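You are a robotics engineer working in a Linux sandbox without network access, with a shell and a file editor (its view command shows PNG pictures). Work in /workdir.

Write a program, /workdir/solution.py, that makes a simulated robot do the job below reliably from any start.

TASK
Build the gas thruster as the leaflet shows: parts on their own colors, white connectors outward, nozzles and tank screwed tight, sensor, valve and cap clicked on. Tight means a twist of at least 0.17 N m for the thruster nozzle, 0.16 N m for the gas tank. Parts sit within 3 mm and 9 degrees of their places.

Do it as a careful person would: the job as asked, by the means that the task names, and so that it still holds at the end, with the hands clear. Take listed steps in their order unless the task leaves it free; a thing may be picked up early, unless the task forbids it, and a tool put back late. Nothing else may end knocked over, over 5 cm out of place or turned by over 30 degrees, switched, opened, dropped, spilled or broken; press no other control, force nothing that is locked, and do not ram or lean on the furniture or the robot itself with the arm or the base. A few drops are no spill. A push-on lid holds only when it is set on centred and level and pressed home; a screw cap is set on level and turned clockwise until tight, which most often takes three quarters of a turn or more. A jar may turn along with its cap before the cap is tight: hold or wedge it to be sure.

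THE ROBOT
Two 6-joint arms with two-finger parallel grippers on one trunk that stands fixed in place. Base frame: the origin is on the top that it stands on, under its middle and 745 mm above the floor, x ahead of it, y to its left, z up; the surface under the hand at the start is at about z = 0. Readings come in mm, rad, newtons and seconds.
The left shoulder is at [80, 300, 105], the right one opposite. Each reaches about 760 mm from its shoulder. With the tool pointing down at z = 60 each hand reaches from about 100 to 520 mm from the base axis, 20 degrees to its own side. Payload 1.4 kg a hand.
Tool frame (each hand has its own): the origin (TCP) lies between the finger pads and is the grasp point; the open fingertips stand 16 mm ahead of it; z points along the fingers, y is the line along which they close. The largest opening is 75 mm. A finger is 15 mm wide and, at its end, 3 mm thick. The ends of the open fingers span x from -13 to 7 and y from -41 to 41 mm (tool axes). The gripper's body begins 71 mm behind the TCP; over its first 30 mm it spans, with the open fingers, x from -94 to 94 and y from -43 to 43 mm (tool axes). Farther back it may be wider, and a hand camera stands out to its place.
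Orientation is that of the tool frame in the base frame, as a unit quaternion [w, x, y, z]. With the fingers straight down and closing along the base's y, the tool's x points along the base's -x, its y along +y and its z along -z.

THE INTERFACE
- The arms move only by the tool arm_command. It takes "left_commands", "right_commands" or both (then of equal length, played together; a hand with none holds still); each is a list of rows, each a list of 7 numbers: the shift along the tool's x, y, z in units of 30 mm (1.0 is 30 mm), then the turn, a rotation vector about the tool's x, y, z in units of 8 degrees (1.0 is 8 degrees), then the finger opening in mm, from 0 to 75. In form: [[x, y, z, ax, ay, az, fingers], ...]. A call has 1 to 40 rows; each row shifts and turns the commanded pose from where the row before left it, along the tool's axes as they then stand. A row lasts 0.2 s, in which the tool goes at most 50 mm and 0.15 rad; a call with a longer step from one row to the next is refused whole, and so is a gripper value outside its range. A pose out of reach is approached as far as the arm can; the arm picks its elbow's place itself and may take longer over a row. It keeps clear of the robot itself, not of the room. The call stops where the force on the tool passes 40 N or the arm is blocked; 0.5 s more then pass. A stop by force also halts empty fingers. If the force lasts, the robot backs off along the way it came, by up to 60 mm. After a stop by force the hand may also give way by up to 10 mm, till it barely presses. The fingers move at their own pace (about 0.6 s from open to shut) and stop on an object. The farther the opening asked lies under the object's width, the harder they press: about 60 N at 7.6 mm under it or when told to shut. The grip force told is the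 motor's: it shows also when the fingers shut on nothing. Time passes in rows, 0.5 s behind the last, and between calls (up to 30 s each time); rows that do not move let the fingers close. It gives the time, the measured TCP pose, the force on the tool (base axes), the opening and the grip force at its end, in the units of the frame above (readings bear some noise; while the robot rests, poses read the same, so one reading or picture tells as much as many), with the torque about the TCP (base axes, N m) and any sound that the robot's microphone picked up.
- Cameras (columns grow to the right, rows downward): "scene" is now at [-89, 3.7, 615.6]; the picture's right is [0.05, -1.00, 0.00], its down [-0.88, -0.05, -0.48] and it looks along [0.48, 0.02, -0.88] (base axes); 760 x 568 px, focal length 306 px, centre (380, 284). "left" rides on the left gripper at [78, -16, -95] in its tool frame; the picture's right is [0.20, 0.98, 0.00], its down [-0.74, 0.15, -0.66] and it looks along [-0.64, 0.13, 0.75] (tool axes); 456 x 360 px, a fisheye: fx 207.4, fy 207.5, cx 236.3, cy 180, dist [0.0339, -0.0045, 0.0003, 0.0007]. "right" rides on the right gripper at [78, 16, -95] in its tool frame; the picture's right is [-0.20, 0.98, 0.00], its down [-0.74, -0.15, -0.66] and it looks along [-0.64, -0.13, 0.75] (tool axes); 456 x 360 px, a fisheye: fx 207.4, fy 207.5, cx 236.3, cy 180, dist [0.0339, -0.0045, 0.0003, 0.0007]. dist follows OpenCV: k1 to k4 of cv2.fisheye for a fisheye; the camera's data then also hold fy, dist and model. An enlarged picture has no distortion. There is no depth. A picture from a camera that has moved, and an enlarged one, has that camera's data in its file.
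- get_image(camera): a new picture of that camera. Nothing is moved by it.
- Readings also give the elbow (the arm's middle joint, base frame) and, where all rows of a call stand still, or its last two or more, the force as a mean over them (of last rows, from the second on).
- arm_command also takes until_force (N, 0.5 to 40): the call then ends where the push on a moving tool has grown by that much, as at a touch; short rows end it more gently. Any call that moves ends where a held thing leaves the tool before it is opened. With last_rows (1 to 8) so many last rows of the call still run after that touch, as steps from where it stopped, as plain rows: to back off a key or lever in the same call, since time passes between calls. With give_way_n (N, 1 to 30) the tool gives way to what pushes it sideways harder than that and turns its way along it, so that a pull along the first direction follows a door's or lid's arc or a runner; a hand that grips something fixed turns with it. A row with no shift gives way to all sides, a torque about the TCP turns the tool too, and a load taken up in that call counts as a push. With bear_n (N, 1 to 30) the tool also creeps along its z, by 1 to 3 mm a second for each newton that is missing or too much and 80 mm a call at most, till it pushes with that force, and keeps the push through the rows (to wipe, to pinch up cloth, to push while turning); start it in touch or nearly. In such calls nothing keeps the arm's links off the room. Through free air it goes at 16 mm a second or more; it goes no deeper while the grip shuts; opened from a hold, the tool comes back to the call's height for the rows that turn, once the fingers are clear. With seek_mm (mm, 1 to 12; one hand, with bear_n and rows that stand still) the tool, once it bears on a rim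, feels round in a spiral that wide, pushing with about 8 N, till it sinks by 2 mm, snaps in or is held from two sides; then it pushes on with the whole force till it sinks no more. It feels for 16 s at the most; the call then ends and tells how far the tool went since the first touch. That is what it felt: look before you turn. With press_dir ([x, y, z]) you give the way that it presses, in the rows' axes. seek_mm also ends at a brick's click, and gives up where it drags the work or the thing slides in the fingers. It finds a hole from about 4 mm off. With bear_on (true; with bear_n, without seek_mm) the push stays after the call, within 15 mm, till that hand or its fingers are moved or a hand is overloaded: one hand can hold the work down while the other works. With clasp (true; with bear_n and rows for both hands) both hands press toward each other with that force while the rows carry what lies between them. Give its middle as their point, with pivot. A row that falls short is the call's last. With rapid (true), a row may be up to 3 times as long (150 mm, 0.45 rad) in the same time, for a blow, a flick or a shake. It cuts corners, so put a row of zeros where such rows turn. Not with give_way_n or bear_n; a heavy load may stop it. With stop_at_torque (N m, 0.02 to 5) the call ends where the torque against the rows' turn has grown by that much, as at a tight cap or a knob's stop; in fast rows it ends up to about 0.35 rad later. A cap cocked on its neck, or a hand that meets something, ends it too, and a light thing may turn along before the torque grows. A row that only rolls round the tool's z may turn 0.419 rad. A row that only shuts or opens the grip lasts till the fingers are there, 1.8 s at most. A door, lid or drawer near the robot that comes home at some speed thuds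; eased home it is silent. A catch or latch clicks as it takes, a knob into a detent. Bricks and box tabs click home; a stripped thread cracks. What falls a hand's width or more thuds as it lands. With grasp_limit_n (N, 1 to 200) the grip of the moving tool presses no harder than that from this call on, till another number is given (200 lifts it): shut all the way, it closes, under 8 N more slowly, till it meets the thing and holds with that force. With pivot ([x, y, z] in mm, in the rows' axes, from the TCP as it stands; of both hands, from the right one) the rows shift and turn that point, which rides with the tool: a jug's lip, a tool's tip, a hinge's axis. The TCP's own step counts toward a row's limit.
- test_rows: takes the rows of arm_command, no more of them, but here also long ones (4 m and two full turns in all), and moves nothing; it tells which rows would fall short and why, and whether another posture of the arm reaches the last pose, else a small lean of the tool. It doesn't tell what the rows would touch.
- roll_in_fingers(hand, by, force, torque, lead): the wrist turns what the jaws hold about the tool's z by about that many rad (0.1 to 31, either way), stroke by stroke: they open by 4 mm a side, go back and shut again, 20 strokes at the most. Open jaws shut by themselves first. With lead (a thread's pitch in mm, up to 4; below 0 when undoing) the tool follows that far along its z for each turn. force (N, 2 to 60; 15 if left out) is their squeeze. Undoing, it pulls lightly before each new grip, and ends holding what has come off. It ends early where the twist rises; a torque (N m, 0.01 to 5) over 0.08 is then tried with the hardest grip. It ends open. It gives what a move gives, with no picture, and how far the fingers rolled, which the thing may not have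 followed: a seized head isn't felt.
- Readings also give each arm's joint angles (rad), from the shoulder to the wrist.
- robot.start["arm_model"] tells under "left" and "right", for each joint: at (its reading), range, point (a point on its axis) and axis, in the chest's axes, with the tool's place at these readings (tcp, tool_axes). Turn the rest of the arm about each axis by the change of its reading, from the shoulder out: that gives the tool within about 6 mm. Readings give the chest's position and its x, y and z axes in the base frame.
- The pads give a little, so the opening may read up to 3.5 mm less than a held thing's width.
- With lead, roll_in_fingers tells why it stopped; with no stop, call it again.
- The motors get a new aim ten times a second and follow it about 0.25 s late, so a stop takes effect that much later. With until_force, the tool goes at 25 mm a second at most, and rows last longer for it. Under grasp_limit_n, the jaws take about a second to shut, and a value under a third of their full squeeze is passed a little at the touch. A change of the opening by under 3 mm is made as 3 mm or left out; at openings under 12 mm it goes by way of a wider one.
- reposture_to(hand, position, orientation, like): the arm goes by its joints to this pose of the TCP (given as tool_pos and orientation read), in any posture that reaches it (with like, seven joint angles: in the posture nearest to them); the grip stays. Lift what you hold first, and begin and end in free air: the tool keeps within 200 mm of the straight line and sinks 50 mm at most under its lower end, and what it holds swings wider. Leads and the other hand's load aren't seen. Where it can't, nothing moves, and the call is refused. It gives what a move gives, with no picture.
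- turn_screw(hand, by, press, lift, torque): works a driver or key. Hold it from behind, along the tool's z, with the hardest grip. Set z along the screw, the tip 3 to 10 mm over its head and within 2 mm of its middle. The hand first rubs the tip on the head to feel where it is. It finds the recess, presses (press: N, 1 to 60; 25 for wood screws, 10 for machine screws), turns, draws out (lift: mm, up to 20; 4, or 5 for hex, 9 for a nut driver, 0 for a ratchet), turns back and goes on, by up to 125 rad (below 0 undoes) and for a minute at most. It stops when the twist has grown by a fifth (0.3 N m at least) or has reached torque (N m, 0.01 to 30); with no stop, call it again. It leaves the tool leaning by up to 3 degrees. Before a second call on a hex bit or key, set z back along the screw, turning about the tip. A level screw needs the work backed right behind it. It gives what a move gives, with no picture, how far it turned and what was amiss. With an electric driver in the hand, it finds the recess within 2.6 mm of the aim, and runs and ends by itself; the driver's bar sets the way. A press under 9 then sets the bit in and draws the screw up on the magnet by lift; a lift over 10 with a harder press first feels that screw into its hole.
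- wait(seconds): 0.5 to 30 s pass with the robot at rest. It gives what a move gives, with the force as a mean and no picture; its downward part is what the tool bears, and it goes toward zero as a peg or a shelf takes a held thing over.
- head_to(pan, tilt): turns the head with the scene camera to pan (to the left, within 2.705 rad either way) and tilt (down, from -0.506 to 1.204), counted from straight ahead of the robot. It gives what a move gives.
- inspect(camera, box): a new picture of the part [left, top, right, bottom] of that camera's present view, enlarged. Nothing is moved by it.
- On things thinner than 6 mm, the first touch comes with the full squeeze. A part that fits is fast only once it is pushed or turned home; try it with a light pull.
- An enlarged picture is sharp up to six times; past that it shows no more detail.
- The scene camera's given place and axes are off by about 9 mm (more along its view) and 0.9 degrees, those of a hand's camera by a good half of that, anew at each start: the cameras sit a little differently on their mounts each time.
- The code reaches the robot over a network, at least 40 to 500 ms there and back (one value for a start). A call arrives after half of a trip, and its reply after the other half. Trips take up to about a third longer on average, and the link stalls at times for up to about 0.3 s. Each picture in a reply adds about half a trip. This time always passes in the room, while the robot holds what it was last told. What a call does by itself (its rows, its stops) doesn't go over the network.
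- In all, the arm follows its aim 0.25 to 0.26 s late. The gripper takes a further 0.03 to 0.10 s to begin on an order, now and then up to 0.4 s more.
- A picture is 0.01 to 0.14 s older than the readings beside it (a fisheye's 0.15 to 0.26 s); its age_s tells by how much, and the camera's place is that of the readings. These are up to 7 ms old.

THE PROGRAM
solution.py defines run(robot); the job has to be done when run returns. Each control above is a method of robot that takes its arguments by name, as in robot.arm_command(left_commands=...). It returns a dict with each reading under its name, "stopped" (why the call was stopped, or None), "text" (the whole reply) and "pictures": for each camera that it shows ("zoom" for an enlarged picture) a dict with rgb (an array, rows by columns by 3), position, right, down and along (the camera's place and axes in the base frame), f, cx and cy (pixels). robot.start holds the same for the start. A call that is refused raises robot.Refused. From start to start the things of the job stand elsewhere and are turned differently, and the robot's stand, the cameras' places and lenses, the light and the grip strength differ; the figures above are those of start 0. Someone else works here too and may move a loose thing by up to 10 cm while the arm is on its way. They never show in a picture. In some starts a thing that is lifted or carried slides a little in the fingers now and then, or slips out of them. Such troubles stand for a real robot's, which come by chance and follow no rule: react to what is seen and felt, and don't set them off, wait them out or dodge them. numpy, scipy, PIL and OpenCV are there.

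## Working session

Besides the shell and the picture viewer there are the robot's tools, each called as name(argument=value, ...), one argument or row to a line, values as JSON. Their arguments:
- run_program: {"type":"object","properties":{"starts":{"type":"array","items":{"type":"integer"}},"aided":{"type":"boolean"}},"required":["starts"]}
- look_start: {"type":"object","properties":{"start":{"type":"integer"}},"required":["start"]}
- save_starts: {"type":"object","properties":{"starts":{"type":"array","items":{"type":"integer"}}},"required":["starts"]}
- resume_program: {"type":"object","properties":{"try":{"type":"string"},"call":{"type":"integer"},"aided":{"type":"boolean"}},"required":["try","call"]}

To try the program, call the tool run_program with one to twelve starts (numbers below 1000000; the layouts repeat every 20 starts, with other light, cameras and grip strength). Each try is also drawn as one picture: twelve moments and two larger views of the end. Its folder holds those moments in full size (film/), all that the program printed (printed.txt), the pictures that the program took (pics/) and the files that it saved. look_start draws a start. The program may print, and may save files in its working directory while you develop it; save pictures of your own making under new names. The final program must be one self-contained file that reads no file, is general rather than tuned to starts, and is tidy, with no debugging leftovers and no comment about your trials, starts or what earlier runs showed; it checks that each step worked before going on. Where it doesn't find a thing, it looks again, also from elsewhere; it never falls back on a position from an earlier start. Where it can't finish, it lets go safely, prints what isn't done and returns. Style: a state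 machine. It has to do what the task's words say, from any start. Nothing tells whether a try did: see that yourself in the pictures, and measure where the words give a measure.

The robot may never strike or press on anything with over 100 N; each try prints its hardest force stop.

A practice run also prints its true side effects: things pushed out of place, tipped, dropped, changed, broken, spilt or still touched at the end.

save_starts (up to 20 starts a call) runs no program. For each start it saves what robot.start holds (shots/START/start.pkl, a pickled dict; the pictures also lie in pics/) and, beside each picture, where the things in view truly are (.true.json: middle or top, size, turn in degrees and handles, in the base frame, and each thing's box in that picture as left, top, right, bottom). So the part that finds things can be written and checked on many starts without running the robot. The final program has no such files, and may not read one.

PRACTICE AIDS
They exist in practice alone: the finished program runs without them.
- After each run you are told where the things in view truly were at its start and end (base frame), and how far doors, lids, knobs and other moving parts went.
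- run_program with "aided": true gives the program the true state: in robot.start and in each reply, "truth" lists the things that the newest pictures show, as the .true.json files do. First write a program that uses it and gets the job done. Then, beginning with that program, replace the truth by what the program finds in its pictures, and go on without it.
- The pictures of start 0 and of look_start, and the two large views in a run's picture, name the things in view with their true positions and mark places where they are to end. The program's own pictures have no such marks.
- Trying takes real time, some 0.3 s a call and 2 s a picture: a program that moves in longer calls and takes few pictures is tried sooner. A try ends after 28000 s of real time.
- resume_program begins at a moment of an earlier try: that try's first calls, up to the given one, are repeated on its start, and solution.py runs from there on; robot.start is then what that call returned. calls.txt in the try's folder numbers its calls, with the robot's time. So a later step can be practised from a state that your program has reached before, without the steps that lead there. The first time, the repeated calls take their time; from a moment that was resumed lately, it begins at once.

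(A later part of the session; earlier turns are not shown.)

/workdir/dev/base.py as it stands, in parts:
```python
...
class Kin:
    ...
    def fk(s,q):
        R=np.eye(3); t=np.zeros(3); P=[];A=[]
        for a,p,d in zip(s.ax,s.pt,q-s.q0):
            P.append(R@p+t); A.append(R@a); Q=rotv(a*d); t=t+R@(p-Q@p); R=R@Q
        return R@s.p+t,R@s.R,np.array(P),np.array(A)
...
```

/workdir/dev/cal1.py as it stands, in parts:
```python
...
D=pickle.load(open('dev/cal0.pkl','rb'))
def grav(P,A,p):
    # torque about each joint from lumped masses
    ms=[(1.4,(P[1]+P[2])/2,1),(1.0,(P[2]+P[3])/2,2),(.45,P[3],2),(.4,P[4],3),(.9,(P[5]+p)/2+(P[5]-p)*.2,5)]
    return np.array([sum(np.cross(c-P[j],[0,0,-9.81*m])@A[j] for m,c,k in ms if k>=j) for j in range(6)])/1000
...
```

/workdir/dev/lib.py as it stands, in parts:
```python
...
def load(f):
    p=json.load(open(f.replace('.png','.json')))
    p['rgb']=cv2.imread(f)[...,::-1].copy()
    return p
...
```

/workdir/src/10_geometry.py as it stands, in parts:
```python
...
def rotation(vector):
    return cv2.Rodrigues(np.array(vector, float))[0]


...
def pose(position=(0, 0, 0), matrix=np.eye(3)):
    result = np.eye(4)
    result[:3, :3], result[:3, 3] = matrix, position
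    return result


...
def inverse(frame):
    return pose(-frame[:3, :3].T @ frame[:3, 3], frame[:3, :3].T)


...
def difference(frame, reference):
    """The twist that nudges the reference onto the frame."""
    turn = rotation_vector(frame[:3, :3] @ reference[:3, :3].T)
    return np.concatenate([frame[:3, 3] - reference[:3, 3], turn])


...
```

```bash
cd /workdir; cat > dev/cal2.py <<'E'
exec(open('/workdir/dev/cal1.py').read().split('for (run,h)')[0])
def skew(v): return np.array([[0,-v[2],v[1]],[v[2],0,-v[0]],[-v[1],v[0],0]])
sets=[]
for (run,h),V in D.items():
    s=int(run.split('start')[1])%20; st=pickle.load(open(f'shots/{s}/start.pkl','rb')); K=base.Kin(st,h)
    prev=np.array(st[h+'_joint angles'])[K.idx]
    for v in V:
        v['q']=np.array(v['r'][h+'_joint angles'])[K.idx]; v['sg']=np.tanh((v['q']-prev)/.02); prev=v['q']
    V=[v for v in V if v['support']>.7 and v['count']>150 and v['sd'][3:].max()<np.radians(.3)]
    for v in V:
        T=pose(*base.pose(v['r'],h)); p,R,P,A=K.fk(v['q']); g=grav(P,A,p)
        Tm=v['M']@inverse(v['f'])@T   # tool pose if mount were nominal
        d=difference(Tm,T); v['y']=np.r_[d[:3],np.degrees(d[3:])]
        J=np.vstack([np.cross(A,p-P).T*np.pi/180,A.T])
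        I=np.eye(3);Z=0*I;k=np.pi/180
        def tw(c,R=I): return np.block([[R,-skew(p-c)@R*k],[Z,R]])
        F={'off':(J,[2,1,1,2,2,2]),'mount':(tw(p+R@[78,0,-95],R),[5,5,5,.6,.6,.6]),'M':(tw(v['M'][:3,3])[:,[0,1,5]],.4),
           'grav':((J*g)[:,1:5],[.1,.2,.4,.8]),'tcp':(tw(p)[:,3:],1.),'base':(tw(P[0]),[2,2,2,.5,.5,.5]),'back':(J*v['sg'],.15),
           'gain':(J*(v['q']-[0,.2,1.8,1.1,1.57,0]),.5),'sin2':(np.hstack([J*np.sin(2*v['q']),J*np.cos(2*v['q'])]),.2),
           'sin1':(np.hstack([J*np.sin(v['q']),J*np.cos(v['q'])]),.5),
           'lin':(np.kron(np.eye(6)[:,:3],(p-[300,0,100])/300),2),
           'linr':(np.kron(np.eye(6)[:,3:],(p-[300,0,100])/300),.5),
           'gsign':((J*np.tanh(g/.1))[:,1:5],.4),
           'force':(np.vstack([np.diag(v['r'][h+'_wrist_force']),Z]),.3)}
        Rs=[rotv for rotv in ()]
        Q=np.eye(3); links=[]
        for j in range(5):
            Q=Q@rotation(K.ax[j]*(v['q'][j]-K.q0[j])); links.append(tw(P[j+1],Q))
        F['links']=(np.hstack(links),[1,1,1,.4,.4,.4]*5)
        v['F']=F
    sets.append(V)
sd=np.array([.5,.5,.5,.12,.12,.12])
def X(v,keys): return np.hstack([v['F'][k][0]*v['F'][k][1] for k in keys])/sd[:,None]
def cv(keys,ntrain=None):
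    E=[];rng=np.random.default_rng(0)
    for V in sets:
        for i in range(len(V)):
            tr=[v for j,v in enumerate(V) if j!=i]
            if ntrain: tr=[tr[j] for j in rng.permutation(len(tr))[:ntrain]]
            A=np.vstack([X(v,keys) for v in tr]); y=np.concatenate([v['y']/sd for v in tr])
            x=np.linalg.solve(A.T@A+np.eye(A.shape[1]),A.T@y); E.append(V[i]['y']-X(V[i],keys)@x*sd)
    return np.sqrt(np.mean(np.square(E),0))
B=['off','mount','M']
for ex in ([],['grav'],['tcp'],['grav','tcp'],['grav','base'],['grav','links'],['grav','tcp','base'],*[['grav','tcp',k] for k in('back','gain','sin1','sin2','lin','linr','gsign','force','links')],['grav','tcp','back','lin'],['grav','tcp','back','links','base']):
    print(ex,cv(B+ex),cv(B+ex,5))
for V in sets:
    keys=B+['grav','tcp','back']
    A=np.vstack([X(v,keys) for v in V]); y=np.concatenate([v['y']/sd for v in V]); x=np.linalg.solve(A.T@A+np.eye(A.shape[1]),A.T@y)
    x*=np.concatenate([np.ones(V[0]['F'][k][0].shape[1])*V[0]['F'][k][1] for k in keys]); print(x)
E
time python3 dev/cal2.py
```

```text
[] [0.89 1.01 1.53 0.45 0.38 0.25] [2.16 2.21 1.8  0.53 0.46 0.31]
['grav'] [0.93 1.11 1.52 0.44 0.35 0.26] [2.16 2.24 1.91 0.59 0.44 0.32]
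['tcp'] [0.77 0.87 1.43 0.22 0.2  0.16] [1.95 2.14 1.76 0.33 0.29 0.2 ]
['grav', 'tcp'] [0.8  0.95 1.49 0.17 0.16 0.14] [1.94 2.15 1.86 0.34 0.29 0.2 ]
['grav', 'base'] [0.61 0.65 0.48 0.14 0.1  0.13] [1.06 1.05 0.7  0.25 0.18 0.16]
['grav', 'links'] [0.98 1.03 1.5  0.44 0.3  0.2 ] [2.12 2.44 2.09 0.59 0.41 0.25]
['grav', 'tcp', 'base'] [0.64 0.65 0.53 0.14 0.12 0.13] [1.16 1.06 0.93 0.24 0.21 0.18]
['grav', 'tcp', 'back'] [0.76 0.85 1.45 0.18 0.17 0.08] [2.22 2.37 1.87 0.47 0.38 0.21]
['grav', 'tcp', 'gain'] [0.73 0.87 1.49 0.17 0.17 0.19] [1.73 1.92 1.96 0.4  0.3  0.35]
['grav', 'tcp', 'sin1'] [0.73 0.89 1.53 0.17 0.18 0.18] [1.71 1.92 1.93 0.39 0.3  0.34]
['grav', 'tcp', 'sin2'] [0.75 0.92 1.54 0.17 0.18 0.18] [1.76 1.97 1.96 0.38 0.32 0.27]
['grav', 'tcp', 'lin'] [0.72 0.69 0.61 0.15 0.12 0.14] [1.46 1.24 1.44 0.26 0.23 0.19]
['grav', 'tcp', 'linr'] [0.78 0.96 1.47 0.15 0.11 0.14] [1.98 2.18 1.91 0.34 0.28 0.24]
['grav', 'tcp', 'gsign'] [0.81 0.96 1.47 0.17 0.16 0.14] [2.01 2.22 1.93 0.4  0.32 0.21]
['grav', 'tcp', 'force'] [0.84 0.95 1.52 0.17 0.17 0.14] [2.05 2.36 1.89 0.35 0.3  0.2 ]
['grav', 'tcp', 'links'] [0.91 0.98 1.51 0.16 0.14 0.15] [2.06 2.39 2.01 0.34 0.25 0.23]
['grav', 'tcp', 'back', 'lin'] [0.55 0.52 0.58 0.15 0.12 0.07] [1.5  1.28 1.53 0.29 0.26 0.15]
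['grav', 'tcp', 'back', 'links', 'base'] [0.47 0.43 0.52 0.15 0.11 0.07] [1.3  1.18 1.14 0.26 0.23 0.14]
[ 1.51  0.57 -0.58  0.61  3.08 -1.17 -5.71 -5.59 -2.59  0.22  0.55  0.28  0.88 -0.78  0.43  0.02 -0.03  0.3   0.69 -0.1  -1.18 -0.02 -0.13 -0.12 -0.01 -0.06
 -0.05 -0.01]
[ 0.36 -0.07  0.27 -0.37  0.46  0.49  0.52 -5.06 -3.26 -0.28  0.6   0.2  -0.    0.08 -0.4   0.02 -0.02  0.34  0.56 -0.06 -1.   -0.07 -0.11  0.02 -0.03 -0.
 -0.09 -0.03]
[ 1.77 -0.81  0.35 -2.92  0.25 -2.25  1.18  0.82 -0.25  0.53  0.24  0.18 -5.72  3.69  1.81  0.07  0.02  0.14  1.3   0.1  -0.55  0.29 -0.06 -0.03  0.03 -0.01
 -0.03 -0.04]
[ 0.52  0.33 -0.13 -0.4   0.21 -1.7   2.73 -1.63 -1.24 -0.43  0.16 -0.1   0.04  0.07  0.01 -0.01  0.12 -0.03  0.8  -0.24 -1.49  0.01 -0.12 -0.06 -0.08 -0.06
 -0.03  0.03]
[-0.28  0.47 -0.42  0.33 -1.32 -0.5   0.27 -4.08 -4.61  0.06  0.12  0.17 -0.08  0.1   0.07  0.02  0.03  0.25  0.82 -0.02 -1.02 -0.22 -0.08  0.02 -0.14  0.04
 -0.02  0.02]
[-1.17  0.74 -1.45  3.31  1.18 -2.32 -8.36  1.73  5.33  0.83  0.38 -0.26  1.1   3.19  1.53 -0.01  0.21  0.08  0.68 -0.02 -0.53 -0.3  -0.21 -0.04 -0.06 -0.03
 -0.06  0.01]
real	0m1.137s
user	0m1.238s
sys	0m0.067s
```

```bash
cd /workdir; ls; ls src dev runs; wc -l src/* dev/*.py
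```

```text
dev
pics
runs
shots
solution.py
src
start0
dev:
base.py
cal0.pkl
cal0.py
cal1.py
cal2.py
e1.py
e2.py
e3.py
e4.py
geo0.py
lib.py
mont.py
util.py

runs:
002_start0
003_start0
004_start0
005_start0
006_start0
006_start12
006_start26

src:
00_header.py
10_geometry.py
20_shapes.py
30_vision.py
    9 src/00_header.py
   72 src/10_geometry.py
  160 src/20_shapes.py
  154 src/30_vision.py
   78 dev/base.py
   24 dev/cal0.py
   33 dev/cal1.py
   49 dev/cal2.py
   29 dev/e1.py
   21 dev/e2.py
   32 dev/e3.py
   38 dev/e4.py
   99 dev/geo0.py
   25 dev/lib.py
   12 dev/mont.py
    7 dev/util.py
  842 total
```

```bash
cd /workdir; cat src/00_header.py src/10_geometry.py src/20_shapes.py src/30_vision.py
```

```text
import itertools
import math
from dataclasses import dataclass, field

import cv2
import numpy as np
from scipy.ndimage import gaussian_filter1d
from scipy.spatial.transform import Rotation

# ---------------------------------------------------------------- geometry
# Lengths are in mm, angles in rad. A pose is a 4 x 4 matrix in the base frame.

UP = np.array([0.0, 0.0, 1.0])


def unit(v):
    return v / (np.linalg.norm(v, axis=-1, keepdims=True) + 1e-12)


def rotation(vector):
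    return cv2.Rodrigues(np.array(vector, float))[0]


def rotation_vector(matrix):
    return Rotation.from_matrix(matrix).as_rotvec()


def pose(position=(0, 0, 0), matrix=np.eye(3)):
    result = np.eye(4)
    result[:3, :3], result[:3, 3] = matrix, position
    return result


def upright(x, y, z=0.0, yaw=0.0):
    return pose((x, y, z), rotation((0, 0, yaw)))


def inverse(frame):
    return pose(-frame[:3, :3].T @ frame[:3, 3], frame[:3, :3].T)


def carry(frame, points):
    return np.asarray(points, float) @ frame[:3, :3].T + frame[:3, 3]


def shifted(frame, shift):
    return pose(frame[:3, 3] + shift, frame[:3, :3])


def nudged(frame, twist):
    """The frame shifted by twist[:3] and turned about its own origin by twist[3:]."""
    return pose(frame[:3, 3] + twist[:3], rotation(twist[3:]) @ frame[:3, :3])


def difference(frame, reference):
    """The twist that nudges the reference onto the frame."""
    turn = rotation_vector(frame[:3, :3] @ reference[:3, :3].T)
    return np.concatenate([frame[:3, 3] - reference[:3, 3], turn])


def yaw_of(frame):
    return math.atan2(frame[1, 0], frame[0, 0])


def lean_of(frame):
    return math.acos(np.clip(frame[2, 2], -1, 1))


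def wrap(angle):
    return (angle + math.pi) % math.tau - math.pi


def heading(angle):
    return np.array([math.cos(angle), math.sin(angle), 0.0])


def spread(position, degrees):
    """Standard deviations of a twist; either argument may be one value or three."""
    return np.concatenate([np.ones(3) * position, np.ones(3) * np.radians(degrees)])


# ---------------------------------------------------------------- shapes
# An edge has a contrast: the direction in RGB in which its inner side stands out.

ANY = (0.0, 0.0, 0.0)
DARK = (-0.4, -0.4, -0.4)
BRIGHT = (0.4, 0.4, 0.4)
BLUE = (-1.0, 0.0, 1.0)
GREEN = (-1.0, 1.4, -0.4)
RED = (1.0, -0.7, -0.3)
YELLOW = (0.6, 0.4, -1.0)
ORANGE = (1.0, -0.2, -0.8)


def edge_rows(points, tangents, outward, contrast):
    """Edge samples as rows of point, tangent, outward direction and contrast."""
    columns = np.broadcast_arrays(points, tangents, outward, np.array(contrast, float))
    return np.hstack(columns).astype(float)


def ring(centre, radius, contrast, step=1.6):
    angles = np.linspace(0, math.tau, max(8, int(math.tau * radius / step)), endpoint=False)
    outward = np.stack([np.cos(angles), np.sin(angles), 0 * angles], 1)
    return edge_rows(centre + radius * outward, np.cross(UP, outward), outward, contrast)


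def stroke(start, end, outward, contrast, step=1.6):
    start, end = np.array(start, float), np.array(end, float)
    count = max(2, int(np.linalg.norm(end - start) / step))
    points = start + (np.arange(count)[:, None] + 0.5) / count * (end - start)
    return edge_rows(points, unit(end - start), np.array(outward, float), contrast)


class Lathe:
    """A round solid, from (radius, z, contrast of the flank that follows) going up."""

    def __init__(self, profile, centre=(0, 0)):
        self.centre = np.array([*centre, 0.0])
        self.profile = profile
        radii, levels = [p[0] for p in profile], [p[1] for p in profile]
        self.levels = np.linspace(levels[0] + 0.1, levels[-1] - 0.1,
                                  int((levels[-1] - levels[0]) / 1.2) + 2)
        self.radii = np.interp(self.levels, levels, radii)

    def hides(self, eye, points, margin):
        points = points - self.centre
        sight = eye - self.centre - points
        part = (self.levels - points[:, 2:]) / (sight[:, 2:] + 1e-9)
        off = np.hypot(points[:, :1] + part * sight[:, :1], points[:, 1:2] + part * sight[:, 1:2])
        return ((part > 1e-3) & (part < 1) & (off < self.radii + margin)).any(1)

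    def outline(self, eye):
        eye = eye - self.centre
        reach, bearing = math.hypot(eye[0], eye[1]) + 1e-6, math.atan2(eye[1], eye[0])
        rows = []
        for (r0, z0, contrast), (r1, z1, _) in zip(self.profile, self.profile[1:]):
            if contrast is None or z1 - z0 < 0.3:
                continue
            slope = (r1 - r0) / (z1 - z0)
            cosine = (r0 + slope * (eye[2] - z0)) / reach
            if abs(cosine) > 0.97:
                continue
            for side in (-1, 1):
                out = heading(bearing + side * math.acos(cosine))
                rows.append(stroke(self.centre + r0 * out + z0 * UP, self.centre + r1 * out + z1 * UP,
                                   out - slope * UP, contrast))
        return rows


class Block:
    """A box with rounded edges, from its low and high corner."""

    def __init__(self, low, high, contrast=None, crease=None, rounding=0.7):
        self.low, self.high = np.array(low, float), np.array(high, float)
        self.contrast, self.crease, self.rounding = contrast, crease, rounding

    def hides(self, eye, points, margin):
        margin = margin - self.rounding / 2
        sight = eye - points + 1e-9
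        first, second = (self.low - margin - points) / sight, (self.high + margin - points) / sight
        enter, leave = np.minimum(first, second).max(1), np.maximum(first, second).min(1)
        return (enter < leave) & (leave > 0) & (enter < 1)

    def outline(self, eye):
        rows, axes = [], np.eye(3)
        if self.contrast is None:
            return rows
        middle, half = (self.low + self.high) / 2, (self.high - self.low) / 2 - self.rounding
        for along, sign_a, sign_b in itertools.product(range(3), (-1, 1), (-1, 1)):
            faces = sign_a * axes[along - 1], sign_b * axes[along - 2]
            centre = middle + (faces[0] + faces[1]) * half
            seen = [face @ unit(eye - centre) > 0.02 for face in faces]
            if not any(seen) or (all(seen) and self.crease is None):
                continue
            out = unit(faces[0] + faces[1])
            if not all(seen):
                normal = unit(np.cross(axes[along], eye - centre))
                out = normal * np.sign(normal @ out)
            centre, span = centre + self.rounding * out, (half[along] - 0.5) * axes[along]
            rows.append(stroke(centre - span, centre + span, faces[0] if all(seen) else out,
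                               self.crease if all(seen) else self.contrast))
        return rows


class Shape:
    """Solids, and the edges that are marked on them."""

    def __init__(self, solids, marks=()):
        self.solids, self.marks = solids, list(marks)

    def hides(self, frame, eye, points, margin):
        local = inverse(frame)
        eye, points = carry(local, eye), carry(local, points)
        return np.any([solid.hides(eye, points, margin) for solid in self.solids], 0)

    def edges(self, frame, eye, blockers=()):
        """Points, normals across the line of sight and contrasts of the edges in view."""
        local_eye = carry(inverse(frame), eye)
        rows = np.vstack(self.marks + [r for solid in self.solids for r in solid.outline(local_eye)])
        points, turn = carry(frame, rows[:, :3]), frame[:3, :3].T
        normals = unit(np.cross(rows[:, 3:6] @ turn, points - eye))
        normals *= np.sign(np.sum(normals * (rows[:, 6:9] @ turn), 1) + 1e-9)[:, None]
        hidden = self.hides(frame, eye, points, -0.3)
        for shape, place in blockers:
            hidden |= shape.hides(place, eye, points, 1.0)
        return points[~hidden], normals[~hidden], rows[~hidden, 9:]


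PLATE_TOP = 14.0
STEMS = {"blue": [(-62, -44), (-62, 44)], "green": [(62, -44), (62, 44)]}
STUDS = {"valve": (0, 50), "sensor": (-19, -50), "cap": (19, -50)}


def manifold_shape():
    """The manifold, with its origin in the middle of its underside."""
    top = PLATE_TOP
    solids = [Block((-80, -65, 0), (80, 65, top)), Lathe([(12, top, None), (12, top + 14, None)])]
    marks = [ring((0, 0, top + 14), 6.4, DARK)]
    for colour, contrast in (("blue", BLUE), ("green", GREEN)):
        for x, y in STEMS[colour]:
            out = np.sign(x)
            solids.append(Lathe([(4.2, top, None), (4.2, top + 33, None)], (x, y)))
            fence = sorted((45.5 * out, 49.3 * out))
            solids.append(Block((fence[0], y - 12, top), (fence[1], y + 12, top + 6)))
            marks.append(stroke((x + 12 * out, y - 11, top), (x + 12 * out, y + 11, top),
                                (out, 0, 0), contrast))
            marks += [stroke((x - 9 * out, y + 12 * side, top), (x + 11 * out, y + 12 * side, top),
                             (0, side, 0), contrast) for side in (-1, 1)]
    for name, contrast in (("valve", DARK), ("sensor", YELLOW), ("cap", RED)):
        solids.append(Lathe([(4.6, top, None), (4.6, top + 10, None)], STUDS[name]))
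        marks.append(ring((*STUDS[name], top), 12, contrast))
    marks += [ring((x, 0, top + 1.3), 1.35, DARK) for x in (-70, -45, 45, 70)]
    for side in (-1, 1):
        marks.append(stroke((-77, 64.6 * side, top), (77, 64.6 * side, top), (0, side, 0), BRIGHT, 5))
        marks.append(stroke((79.6 * side, -62, top), (79.6 * side, 62, top), (side, 0, 0), BRIGHT, 5))
    return Shape(solids, marks)


MANIFOLD = manifold_shape()


# ---------------------------------------------------------------- vision

class Picture:
    """A picture with its camera; the frame's axes are right, down and along the view."""

    def __init__(self, data, frame=None):
        self.rgb = cv2.GaussianBlur(np.asarray(data["rgb"], np.float32), (0, 0), 0.8)
        self.size = np.array(self.rgb.shape[1::-1])
        self.lens = Lens(data)
        self.frame = camera_frame(data) if frame is None else frame

    @property
    def eye(self):
        return self.frame[:3, 3]

    def project(self, points):
        return self.lens.project(carry(inverse(self.frame), points))

    def rays(self, pixels):
        return self.lens.rays(pixels) @ self.frame[:3, :3].T

    def on_level(self, pixels, height):
        rays = self.rays(pixels)
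        return self.eye + rays * (height - self.eye[2]) / np.minimum(rays[..., 2:], -1e-3)

    def shows(self, pixels, border=3):
        return np.all((pixels > border) & (pixels < self.size - border), -1)

    def sample(self, pixels, image=None):
        grid = (pixels.reshape(-1, pixels.shape[-2], 2) - 0.5).astype(np.float32)
        values = cv2.remap(self.rgb if image is None else image, grid, None, cv2.INTER_LINEAR,
                           borderMode=cv2.BORDER_REPLICATE)
        return values.reshape(*pixels.shape[:-1], -1)

    def trace(self, shape, frame, blockers):
        """A shape's edges here: points, normals, contrasts, pixels and pixels per mm of normal."""
        points, normals, contrasts = shape.edges(frame, self.eye, blockers)
        pixels = self.project(points)
        steps = (self.project(points + 0.1 * normals) - pixels) / 0.1
        keep = self.shows(pixels)
        return points[keep], normals[keep], contrasts[keep], pixels[keep], steps[keep]


class Lens:
    def __init__(self, data):
        self.focal, self.centre = data["f"], np.array([data["cx"], data["cy"]])
        self.bend = np.array(data["dist"]) if data.get("model") == "fisheye" else None

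    def project(self, points):
        flat, depth = points[..., :2], points[..., 2:]
        if self.bend is None:
            return self.centre + self.focal * flat / np.maximum(depth, 1e-3)
        angle = np.arctan2(np.linalg.norm(flat, axis=-1, keepdims=True), depth)
        return self.centre + self.focal * unit(flat) * self.bent(angle)

    def bent(self, angle):
        return angle * np.polyval([*self.bend[::-1], 1], angle ** 2)

    def rays(self, pixels):
        flat = (np.asarray(pixels, float) - self.centre) / self.focal
        if self.bend is None:
            return unit(np.concatenate([flat, np.ones_like(flat[..., :1])], -1))
        angles = np.linspace(0, 1.7, 200)
        angle = np.interp(np.linalg.norm(flat, axis=-1, keepdims=True), self.bent(angles), angles)
        return np.concatenate([unit(flat) * np.sin(angle), np.cos(angle)], -1)


def camera_frame(data):
    axes = np.array([data["right"], data["down"], data["along"]], float).T
    return pose(data["position"], Rotation.from_matrix(axes).as_matrix())


def edge_strength(slopes, levels, contrasts):
    """How well colour slopes across edges agree with their contrasts, relative to the light."""
    signed = -np.sum(slopes * contrasts, -1)
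    strength = np.where(contrasts.any(-1), signed, 0.55 * np.linalg.norm(slopes, axis=-1))
    return strength / (levels + 40)


def search(picture, shape, frame, radius, blockers=(), blur=2.0):
    """Slide the shape over the level it stands on, by up to radius; gives best pose and score."""
    points, _, contrasts, pixels, steps = picture.trace(shape, frame, blockers)
    if len(points) < 12:
        return frame, 0.0
    pick = np.linspace(0, len(points) - 1, min(len(points), 160)).astype(int)
    points, contrasts, across = points[pick], contrasts[pick], unit(steps[pick])
    spacing = max(blur / np.median(np.linalg.norm(steps, axis=1)), radius / 30)
    blur = max(blur, 0.6 * spacing * np.median(np.linalg.norm(steps, axis=1)))
    ticks = np.arange(-radius, radius + spacing, spacing)
    shifts = np.array([(x, y, 0) for x in ticks for y in ticks if math.hypot(x, y) <= radius])
    image = cv2.GaussianBlur(picture.rgb, (0, 0), blur)
    pixels = picture.project(points + shifts[:, None])
    outer, inner = (picture.sample(pixels + s * blur * across, image) for s in (1, -1))
    strength = edge_strength(outer - inner, (outer + inner).mean(-1) / 2, contrasts)
    scores = np.mean(np.tanh(np.maximum(strength, 0) / 0.15) * picture.shows(pixels), 1)
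    return shifted(frame, shifts[np.argmax(scores)]), float(scores.max())


def find_edges(picture, pixels, across, contrasts, window):
    """For each edge sample: how many pixels off the nearest clear edge lies, and its strength."""
    offsets = np.arange(-window - 3, window + 3.1, 0.5)
    lines = pixels[:, None] + offsets[:, None] * across[:, None]
    sideways = (across[:, ::-1] * (-1.5, 1.5))[:, None]
    colours = sum(picture.sample(lines + k * sideways) for k in (-1, 0, 1)) / 3
    slopes = 2 * gaussian_filter1d(colours, 1.5, axis=1, order=1)
    strength = edge_strength(slopes, colours.mean((1, 2))[:, None], contrasts[:, None])[:, 5:-5]
    offsets, rows = offsets[5:-5], np.arange(len(pixels))
    before, here, after = strength[:, :-2], strength[:, 1:-1], strength[:, 2:]
    peaks = np.where((here >= before) & (here > after), here, 0)
    best = np.argmax(np.sqrt(np.maximum(peaks, 0)) * np.exp(-0.8 * (offsets[1:-1] / window) ** 2), 1)
    before, here, after = before[rows, best], here[rows, best], after[rows, best]
    fine = 0.25 * (before - after) / np.minimum(before - 2 * here + after, -1e-9)
    return offsets[best + 1] + np.clip(fine, -0.5, 0.5), peaks[rows, best]


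@dataclass
class Fit:
    frame: np.ndarray
    information: np.ndarray
    support: float
    count: int


def fit(pictures, shape, frame, deviation, blockers=(), windows=(10, 7, 5, 3, 3), prior=None):
    """Settle a shape's edges on those of the pictures; deviation is that of the prior pose."""
    prior = frame if prior is None else prior
    stiffness = np.diag(1 / deviation ** 2)
    for window in windows:
        gains, offsets, trust = [], [], []
        for picture in pictures:
            points, normals, contrasts, pixels, steps = picture.trace(shape, frame, blockers)
            if len(points) == 0:
                continue
            offset, strength = find_edges(picture, pixels, unit(steps), contrasts, window)
            lever = np.hstack([normals, np.cross(points - frame[:3, 3], normals)])
            gains.append(lever * np.linalg.norm(steps, axis=1)[:, None])
            offsets.append(offset)
            trust.append(np.clip((strength - 0.008) / 0.025, 0, 1))
        if not gains:
            return Fit(frame, np.zeros((6, 6)), 0.0, 0)
        gains, offsets, trust = np.vstack(gains), np.concatenate(offsets), np.concatenate(trust)
        pull, twist = stiffness @ difference(prior, frame), np.zeros(6)
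        for scale in np.geomspace(window, max(0.25 * window, 0.9), 8):
            weights = trust / (1 + ((offsets - gains @ twist) / scale) ** 2) ** 2
            weighted = gains.T * weights / EDGE_NOISE ** 2
            twist = np.linalg.solve(weighted @ gains + stiffness, weighted @ offsets + pull)
        frame = nudged(frame, twist)
    agree = trust * (np.abs(offsets - gains @ twist) < 1.2)
    return Fit(frame, weighted @ gains, float(agree.mean()), int(agree.sum()))


EDGE_NOISE = 1.5  # pixels, allowing for neighbouring samples erring alike
```

```bash
cd /workdir; cat dev/lib.py dev/base.py dev/cal1.py dev/cal2.py dev/e4.py
```

```text
import glob,sys,json,pickle,os
for _f in sorted(glob.glob('/workdir/src/*.py')): exec(compile(open(_f).read(),_f,'exec'))
np.set_printoptions(precision=2,suppress=True,linewidth=170)
def load(f):
    p=json.load(open(f.replace('.png','.json')))
    p['rgb']=cv2.imread(f)[...,::-1].copy()
    return p
def overlay(pic,items,S=2,blockers=()):
    im=cv2.resize(np.clip(pic.rgb,0,255).astype(np.uint8),None,fx=S,fy=S,interpolation=cv2.INTER_CUBIC)
    for shape,frame in items:
        P,N,C,u,st=pic.trace(shape,frame,blockers)
        if len(u)==0: continue
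        off,s=find_edges(pic,u,unit(st),C,3)
        for a,o,k in zip(u,off,s):
            cv2.circle(im,tuple(np.int32(a*S)),1,(255,0,255) if abs(o)<1.2 and k>.015 else (0,255,255),-1)
    return im
def sheet(ims,cols,size=None,out='/workdir/pics/a.png',labels=None):
    size=size or max(ims[0].shape[:2]); rows=(len(ims)+cols-1)//cols
    h=max(int(im.shape[0]*size/max(im.shape[:2])) for im in ims)
    W=np.zeros((rows*h,cols*size,3),np.uint8)
    for k,im in enumerate(ims):
        s=size/max(im.shape[:2]); im=cv2.resize(im,(int(im.shape[1]*s),int(im.shape[0]*s)),interpolation=cv2.INTER_AREA)
        if labels: cv2.putText(im,str(labels[k]),(3,14),0,.5,(255,255,0),1)
        W[(k//cols)*h:,(k%cols)*size:][:im.shape[0],:im.shape[1]]=im
    cv2.imwrite(out,W[...,::-1])
import numpy as np, cv2, pickle, time
from scipy.spatial.transform import Rotation as Rot
np.set_printoptions(precision=2,suppress=True,linewidth=160)
def rotv(v): return cv2.Rodrigues(np.asarray(v,float))[0]
def vrot(R): return Rot.from_matrix(R).as_rotvec()
def pose(r,h):
    w,x,y,z=r[h+'_orientation']
    return np.array(r[h+'_tool_pos'],float),Rot.from_quat([x,y,z,w]).as_matrix()
def down(yaw=0.0):
    return rotv([0,0,yaw])@np.diag([-1.,1,-1])
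def rows_to(p0,R0,p1,R1,g,step=25,astep=0.12,n=None):
    w=vrot(R0.T@R1)
    n=n or max(1,int(np.ceil(max(np.linalg.norm(p1-p0)/step,np.linalg.norm(w)/astep))))
    rows=[]
    for i in range(n):
        R=R0@rotv(w*i/n)
        rows.append([*(R.T@(p1-p0)/n/30),*(np.degrees(w/n)/8),g])
    return [[float(x) for x in r] for r in rows]
class B:
    def __init__(s,robot):
        s.robot=robot; s.r=robot.start; s.log=[]
    def call(s,name,**k):
        t=time.time()
        r=getattr(s.robot,name)(**k)
        if 'left_tool_pos' in r: s.r=r
        s.log.append((name,k,{a:b for a,b in r.items() if a!='pictures'},{c:{a:b for a,b in v.items() if a!='rgb'} for c,v in r.get('pictures',{}).items()}))
        s.dt=time.time()-t
        return r
    def cmd(s,h,rows,**k): return s.call('arm_command',**{h+'_commands':rows},**k)
    def go(s,h,p,R,g,step=25,**k):
        p0,R0=pose(s.r,h)
        return s.cmd(h,rows_to(p0,R0,np.array(p,float),R,g,step),**k)
    def show(s,h,tag='',ref=None):
        p,R=pose(s.r,h)
        print(tag,'t',s.r['time_s'],'p',p,'rot',np.degrees(vrot(R@(down() if ref is None else ref).T)),'F',s.r[h+'_wrist_force'],'T',s.r[h+'_wrist_torque'],'gap',s.r[h+'_finger_gap'],s.r[h+'_grasp_force'],'q',s.r[h+'_joint angles'],s.r['stopped'],'dt %.2f'%s.dt)
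    def save(s): pickle.dump(s.log,open('log.pkl','wb'))
def project(pic,X):
    d=np.atleast_2d(np.asarray(X,float))-np.asarray(pic['position'])
    x,y,z=d@np.asarray(pic['right']),d@np.asarray(pic['down']),d@np.asarray(pic['along'])
    if pic.get('model')=='fisheye':
        r=np.hypot(x,y)+1e-9; t=np.arctan2(r,z); k=pic['dist']
        s=t*(1+k[0]*t**2+k[1]*t**4+k[2]*t**6+k[3]*t**8)/r
        return np.stack([pic['cx']+pic['f']*x*s,pic['cy']+pic['fy']*y*s],1)
    return np.stack([pic['cx']+pic['f']*x/z,pic['cy']+pic['f']*y/z],1)
def campic(b,h):
    p0,R0=pose(b.robot.start,h); pic=dict(b.robot.start['pictures'][h]); p,R=pose(b.r,h)
    pic['position']=p+R@R0.T@(pic['position']-p0)
    for k in('right','down','along'): pic[k]=R@R0.T@pic[k]
    return pic
def zoom(b,h,X,half):
    u,v=project(campic(b,h),X)[0]
    u=min(max(u,half),456-half); v=min(max(v,half),360-half)
    return b.call('inspect',camera=h,box=[int(u-half),int(v-half),int(u+half),int(v+half)])['pictures']['zoom']
def truth(b,name):
    for n,k,r,p in b.log[::-1]+[(0,0,b.robot.start,0)]:
        t=[t for t in r.get('truth',[]) if t['name']==name]
        if t: return t
class Kin:
    def __init__(s,start,h):
        m=start['arm_model'][h]; idx=[0,1,3,4,5,6]; s.idx=idx
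        C=np.array(start['chest axes']).T; c=np.array(start['chest position'])
        s.q0=np.array(m['at'])[idx]; s.lim=np.array(m['range'])[idx]
        s.pt=np.array(m['point'])[idx]@C.T+c; s.ax=np.array(m['axis'])[idx]@C.T; s.ax/=np.linalg.norm(s.ax,axis=1)[:,None]
        s.p=C@m['tcp']+c; s.R=Rot.from_matrix(C@np.array(m['tool_axes']).T).as_matrix()
    def fk(s,q):
        R=np.eye(3); t=np.zeros(3); P=[];A=[]
        for a,p,d in zip(s.ax,s.pt,q-s.q0):
            P.append(R@p+t); A.append(R@a); Q=rotv(a*d); t=t+R@(p-Q@p); R=R@Q
        return R@s.p+t,R@s.R,np.array(P),np.array(A)
    def ik(s,p,R,q=None):
        if q is None:
            q=np.array([np.arctan2(p[1]-s.pt[0,1],p[0]-s.pt[0,0])*s.ax[0,2],.4,1.5,1.1,1.57,0])
        for i in range(40):
            a,B,P,A=s.fk(q); e=np.r_[p-a,200*vrot(R@B.T)]
            if np.linalg.norm(e)<.05: break
            J=np.vstack([np.cross(A,a-P).T,200*A.T]); d=np.linalg.solve(J.T@J+25*np.eye(6),J.T@e)
            q=q+d*min(1,.5/abs(d).max())
        return q,np.linalg.norm(e)<.5 and (q>s.lim[:,0]+.05).all() and (q<s.lim[:,1]-.05).all()
exec(open('/workdir/dev/lib.py').read())
sys.path.insert(0,'dev'); import base
from scipy.optimize import least_squares
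D=pickle.load(open('dev/cal0.pkl','rb'))
def grav(P,A,p):
    # torque about each joint from lumped masses
    ms=[(1.4,(P[1]+P[2])/2,1),(1.0,(P[2]+P[3])/2,2),(.45,P[3],2),(.4,P[4],3),(.9,(P[5]+p)/2+(P[5]-p)*.2,5)]
    return np.array([sum(np.cross(c-P[j],[0,0,-9.81*m])@A[j] for m,c,k in ms if k>=j) for j in range(6)])/1000
for (run,h),V in D.items():
    s=int(run.split('start')[1])%20; st=pickle.load(open(f'shots/{s}/start.pkl','rb')); K=base.Kin(st,h)
    V=[v for v in V if v['support']>.7 and v['count']>150 and v['sd'][3:].max()<np.radians(.3)]
    for v in V:
        v['T']=pose(*base.pose(v['r'],h)); v['q']=np.array(v['r'][h+'_joint angles'])[K.idx]
        p,R,v['P'],v['A']=K.fk(v['q']); v['g']=grav(v['P'],v['A'],p); v['fk']=pose(p,R)
        v['rel']=inverse(v['cam'])@v['f']; v['mount']=inverse(v['T'])@v['cam']
    def res(x,mode):
        out=[]
        for v in V:
            dq=np.radians(x[:6]); e=x[15:]
            if mode>=1: dq=dq+np.radians(np.r_[0,e[:4],0]*v['g'])
            if mode==3: dq=dq+np.radians(e[4:10])*(v['q']-K.q0)
            T=pose(*K.fk(v['q']+dq)[:2])@inverse(v['fk'])@v['T']
            if mode==2: T=nudged(T,np.r_[e[4:7],np.radians(e[7:10])])
            C=T@nudged(v['mount'],np.r_[x[6:9],np.radians(x[9:12])])
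            M=nudged(v['M'],np.r_[x[12:14],0,0,0,np.radians(x[14])])
            # error at the tcp
            Tm=M@inverse(v['rel'])@inverse(nudged(v['mount'],np.r_[x[6:9],np.radians(x[9:12])]))
            d=difference(Tm,T); out.append(np.r_[d[:3],np.degrees(d[3:])*3])
        return np.r_[np.concatenate(out),x[12:15]/.5,x[:12]/30,x[15:]/30]
    print(run,h,len(V))
    for mode,n in((0,15),(1,19),(2,25),(3,25)):
        r=least_squares(res,np.zeros(n),args=(mode,),loss='soft_l1'); e=r.fun[:6*len(V)].reshape(-1,6)/[1,1,1,3,3,3]
        print('  ',mode,'rms',e.std(0),'dq',r.x[:6],'mount',r.x[6:12],r.x[15:])
exec(open('/workdir/dev/cal1.py').read().split('for (run,h)')[0])
def skew(v): return np.array([[0,-v[2],v[1]],[v[2],0,-v[0]],[-v[1],v[0],0]])
sets=[]
for (run,h),V in D.items():
    s=int(run.split('start')[1])%20; st=pickle.load(open(f'shots/{s}/start.pkl','rb')); K=base.Kin(st,h)
    prev=np.array(st[h+'_joint angles'])[K.idx]
    for v in V:
        v['q']=np.array(v['r'][h+'_joint angles'])[K.idx]; v['sg']=np.tanh((v['q']-prev)/.02); prev=v['q']
    V=[v for v in V if v['support']>.7 and v['count']>150 and v['sd'][3:].max()<np.radians(.3)]
    for v in V:
        T=pose(*base.pose(v['r'],h)); p,R,P,A=K.fk(v['q']); g=grav(P,A,p)
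        Tm=v['M']@inverse(v['f'])@T   # tool pose if mount were nominal
        d=difference(Tm,T); v['y']=np.r_[d[:3],np.degrees(d[3:])]
        J=np.vstack([np.cross(A,p-P).T*np.pi/180,A.T])
        I=np.eye(3);Z=0*I;k=np.pi/180
        def tw(c,R=I): return np.block([[R,-skew(p-c)@R*k],[Z,R]])
        F={'off':(J,[2,1,1,2,2,2]),'mount':(tw(p+R@[78,0,-95],R),[5,5,5,.6,.6,.6]),'M':(tw(v['M'][:3,3])[:,[0,1,5]],.4),
           'grav':((J*g)[:,1:5],[.1,.2,.4,.8]),'tcp':(tw(p)[:,3:],1.),'base':(tw(P[0]),[2,2,2,.5,.5,.5]),'back':(J*v['sg'],.15),
           'gain':(J*(v['q']-[0,.2,1.8,1.1,1.57,0]),.5),'sin2':(np.hstack([J*np.sin(2*v['q']),J*np.cos(2*v['q'])]),.2),
           'sin1':(np.hstack([J*np.sin(v['q']),J*np.cos(v['q'])]),.5),
           'lin':(np.kron(np.eye(6)[:,:3],(p-[300,0,100])/300),2),
           'linr':(np.kron(np.eye(6)[:,3:],(p-[300,0,100])/300),.5),
           'gsign':((J*np.tanh(g/.1))[:,1:5],.4),
           'force':(np.vstack([np.diag(v['r'][h+'_wrist_force']),Z]),.3)}
        Rs=[rotv for rotv in ()]
        Q=np.eye(3); links=[]
        for j in range(5):
            Q=Q@rotation(K.ax[j]*(v['q'][j]-K.q0[j])); links.append(tw(P[j+1],Q))
        F['links']=(np.hstack(links),[1,1,1,.4,.4,.4]*5)
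        v['F']=F
    sets.append(V)
sd=np.array([.5,.5,.5,.12,.12,.12])
def X(v,keys): return np.hstack([v['F'][k][0]*v['F'][k][1] for k in keys])/sd[:,None]
def cv(keys,ntrain=None):
    E=[];rng=np.random.default_rng(0)
    for V in sets:
        for i in range(len(V)):
            tr=[v for j,v in enumerate(V) if j!=i]
            if ntrain: tr=[tr[j] for j in rng.permutation(len(tr))[:ntrain]]
            A=np.vstack([X(v,keys) for v in tr]); y=np.concatenate([v['y']/sd for v in tr])
            x=np.linalg.solve(A.T@A+np.eye(A.shape[1]),A.T@y); E.append(V[i]['y']-X(V[i],keys)@x*sd)
    return np.sqrt(np.mean(np.square(E),0))
B=['off','mount','M']
for ex in ([],['grav'],['tcp'],['grav','tcp'],['grav','base'],['grav','links'],['grav','tcp','base'],*[['grav','tcp',k] for k in('back','gain','sin1','sin2','lin','linr','gsign','force','links')],['grav','tcp','back','lin'],['grav','tcp','back','links','base']):
    print(ex,cv(B+ex),cv(B+ex,5))
for V in sets:
    keys=B+['grav','tcp','back']
    A=np.vstack([X(v,keys) for v in V]); y=np.concatenate([v['y']/sd for v in V]); x=np.linalg.solve(A.T@A+np.eye(A.shape[1]),A.T@y)
    x*=np.concatenate([np.ones(V[0]['F'][k][0].shape[1])*V[0]['F'][k][1] for k in keys]); print(x)
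def run(robot):
    b=B(robot); rng=np.random.default_rng(1)
    t=truth(b,'thruster manifold')[0]; M=np.array(t['centre'],float); M[2]=14
    lf=[t for t in truth(b,'leaflet')][0]; a=np.radians(lf['yaw']); nrm=np.array([-np.sin(a),np.cos(a),0]); L0=np.array(lf['centre'])-96*nrm
    for h in ('left','right'):
        K=Kin(robot.start,h); base=K.pt[0]
        home=pose(b.r,h)
        p,R=home; b.go(h,[p[0],p[1],150],R@rotv([0,-.2,0]),75)
        poses=[]
        for i in range(20000):
            r=rng.uniform(150,520); az=rng.uniform(-1.3,1.3); z=rng.uniform(135,170)
            p=np.array([base[0]+r*np.cos(az),base[1]+r*np.sin(az),z])
            if (p-L0)@nrm>-50 or p[1]*np.sign(base[1])<-60 or abs(p[1])>550: continue
            R=down(az)@rotv([0,-np.radians(rng.choice([0,0,10,25,40])),0])@rotv([np.radians(rng.choice([0,0,-15,15])),0,0])@rotv([0,0,rng.uniform(-1.8,1.8)])
            q,ok=K.ik(p,R)
            if not ok: continue
            d=R.T@(M-p)-[78,0,-95]; d/=np.linalg.norm(d)
            if d@[-.2,0,.98]<.55 or d[0]<-.55: continue
            if np.linalg.norm(M-p)>450 or (p+R@[78,0,-95]-L0)@nrm>-30: continue
            poses.append((az,p,R,q))
            if len(poses)==28: break
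        cur=np.array(b.r[h+'_joint angles'])[K.idx]
        while poses:
            j=int(np.argmin([np.abs(x[3]-cur).sum() for x in poses])); az,p,R,q=poses.pop(j)
            p0,R0=pose(b.r,h); rows=[]; n=int(np.abs(q-cur).max()/.09)+3
            a0,B0=K.fk(cur)[:2]
            for k in range(1,n+1):
                a1,B1=K.fk(cur+(q-cur)*k/n)[:2]; a1[2]=max(a1[2],135); rows+=rows_to(a0,B0,a1,B1,75,step=45,astep=.145); a0,B0=a1,B1
            if len(rows)>40: continue
            r=b.call('test_rows',**{h+'_commands':rows})
            if 'short' in r['text'] and 'no row' not in r['text'].lower(): print(r['text'])
            b.cmd(h,rows); b.call('wait',seconds=.6); b.show(h,'v',R)
            cur=np.array(b.r[h+'_joint angles'])[K.idx]
            d=np.linalg.norm(campic(b,h)['position']-M)
            zoom(b,h,M,min(120,max(40,207*125/d)))
        print(r['text'],r.keys())
        b.go(h,[300,base[1]*1.2,150],down()@rotv([0,-.1,0]),75,step=40)
    b.save()
```

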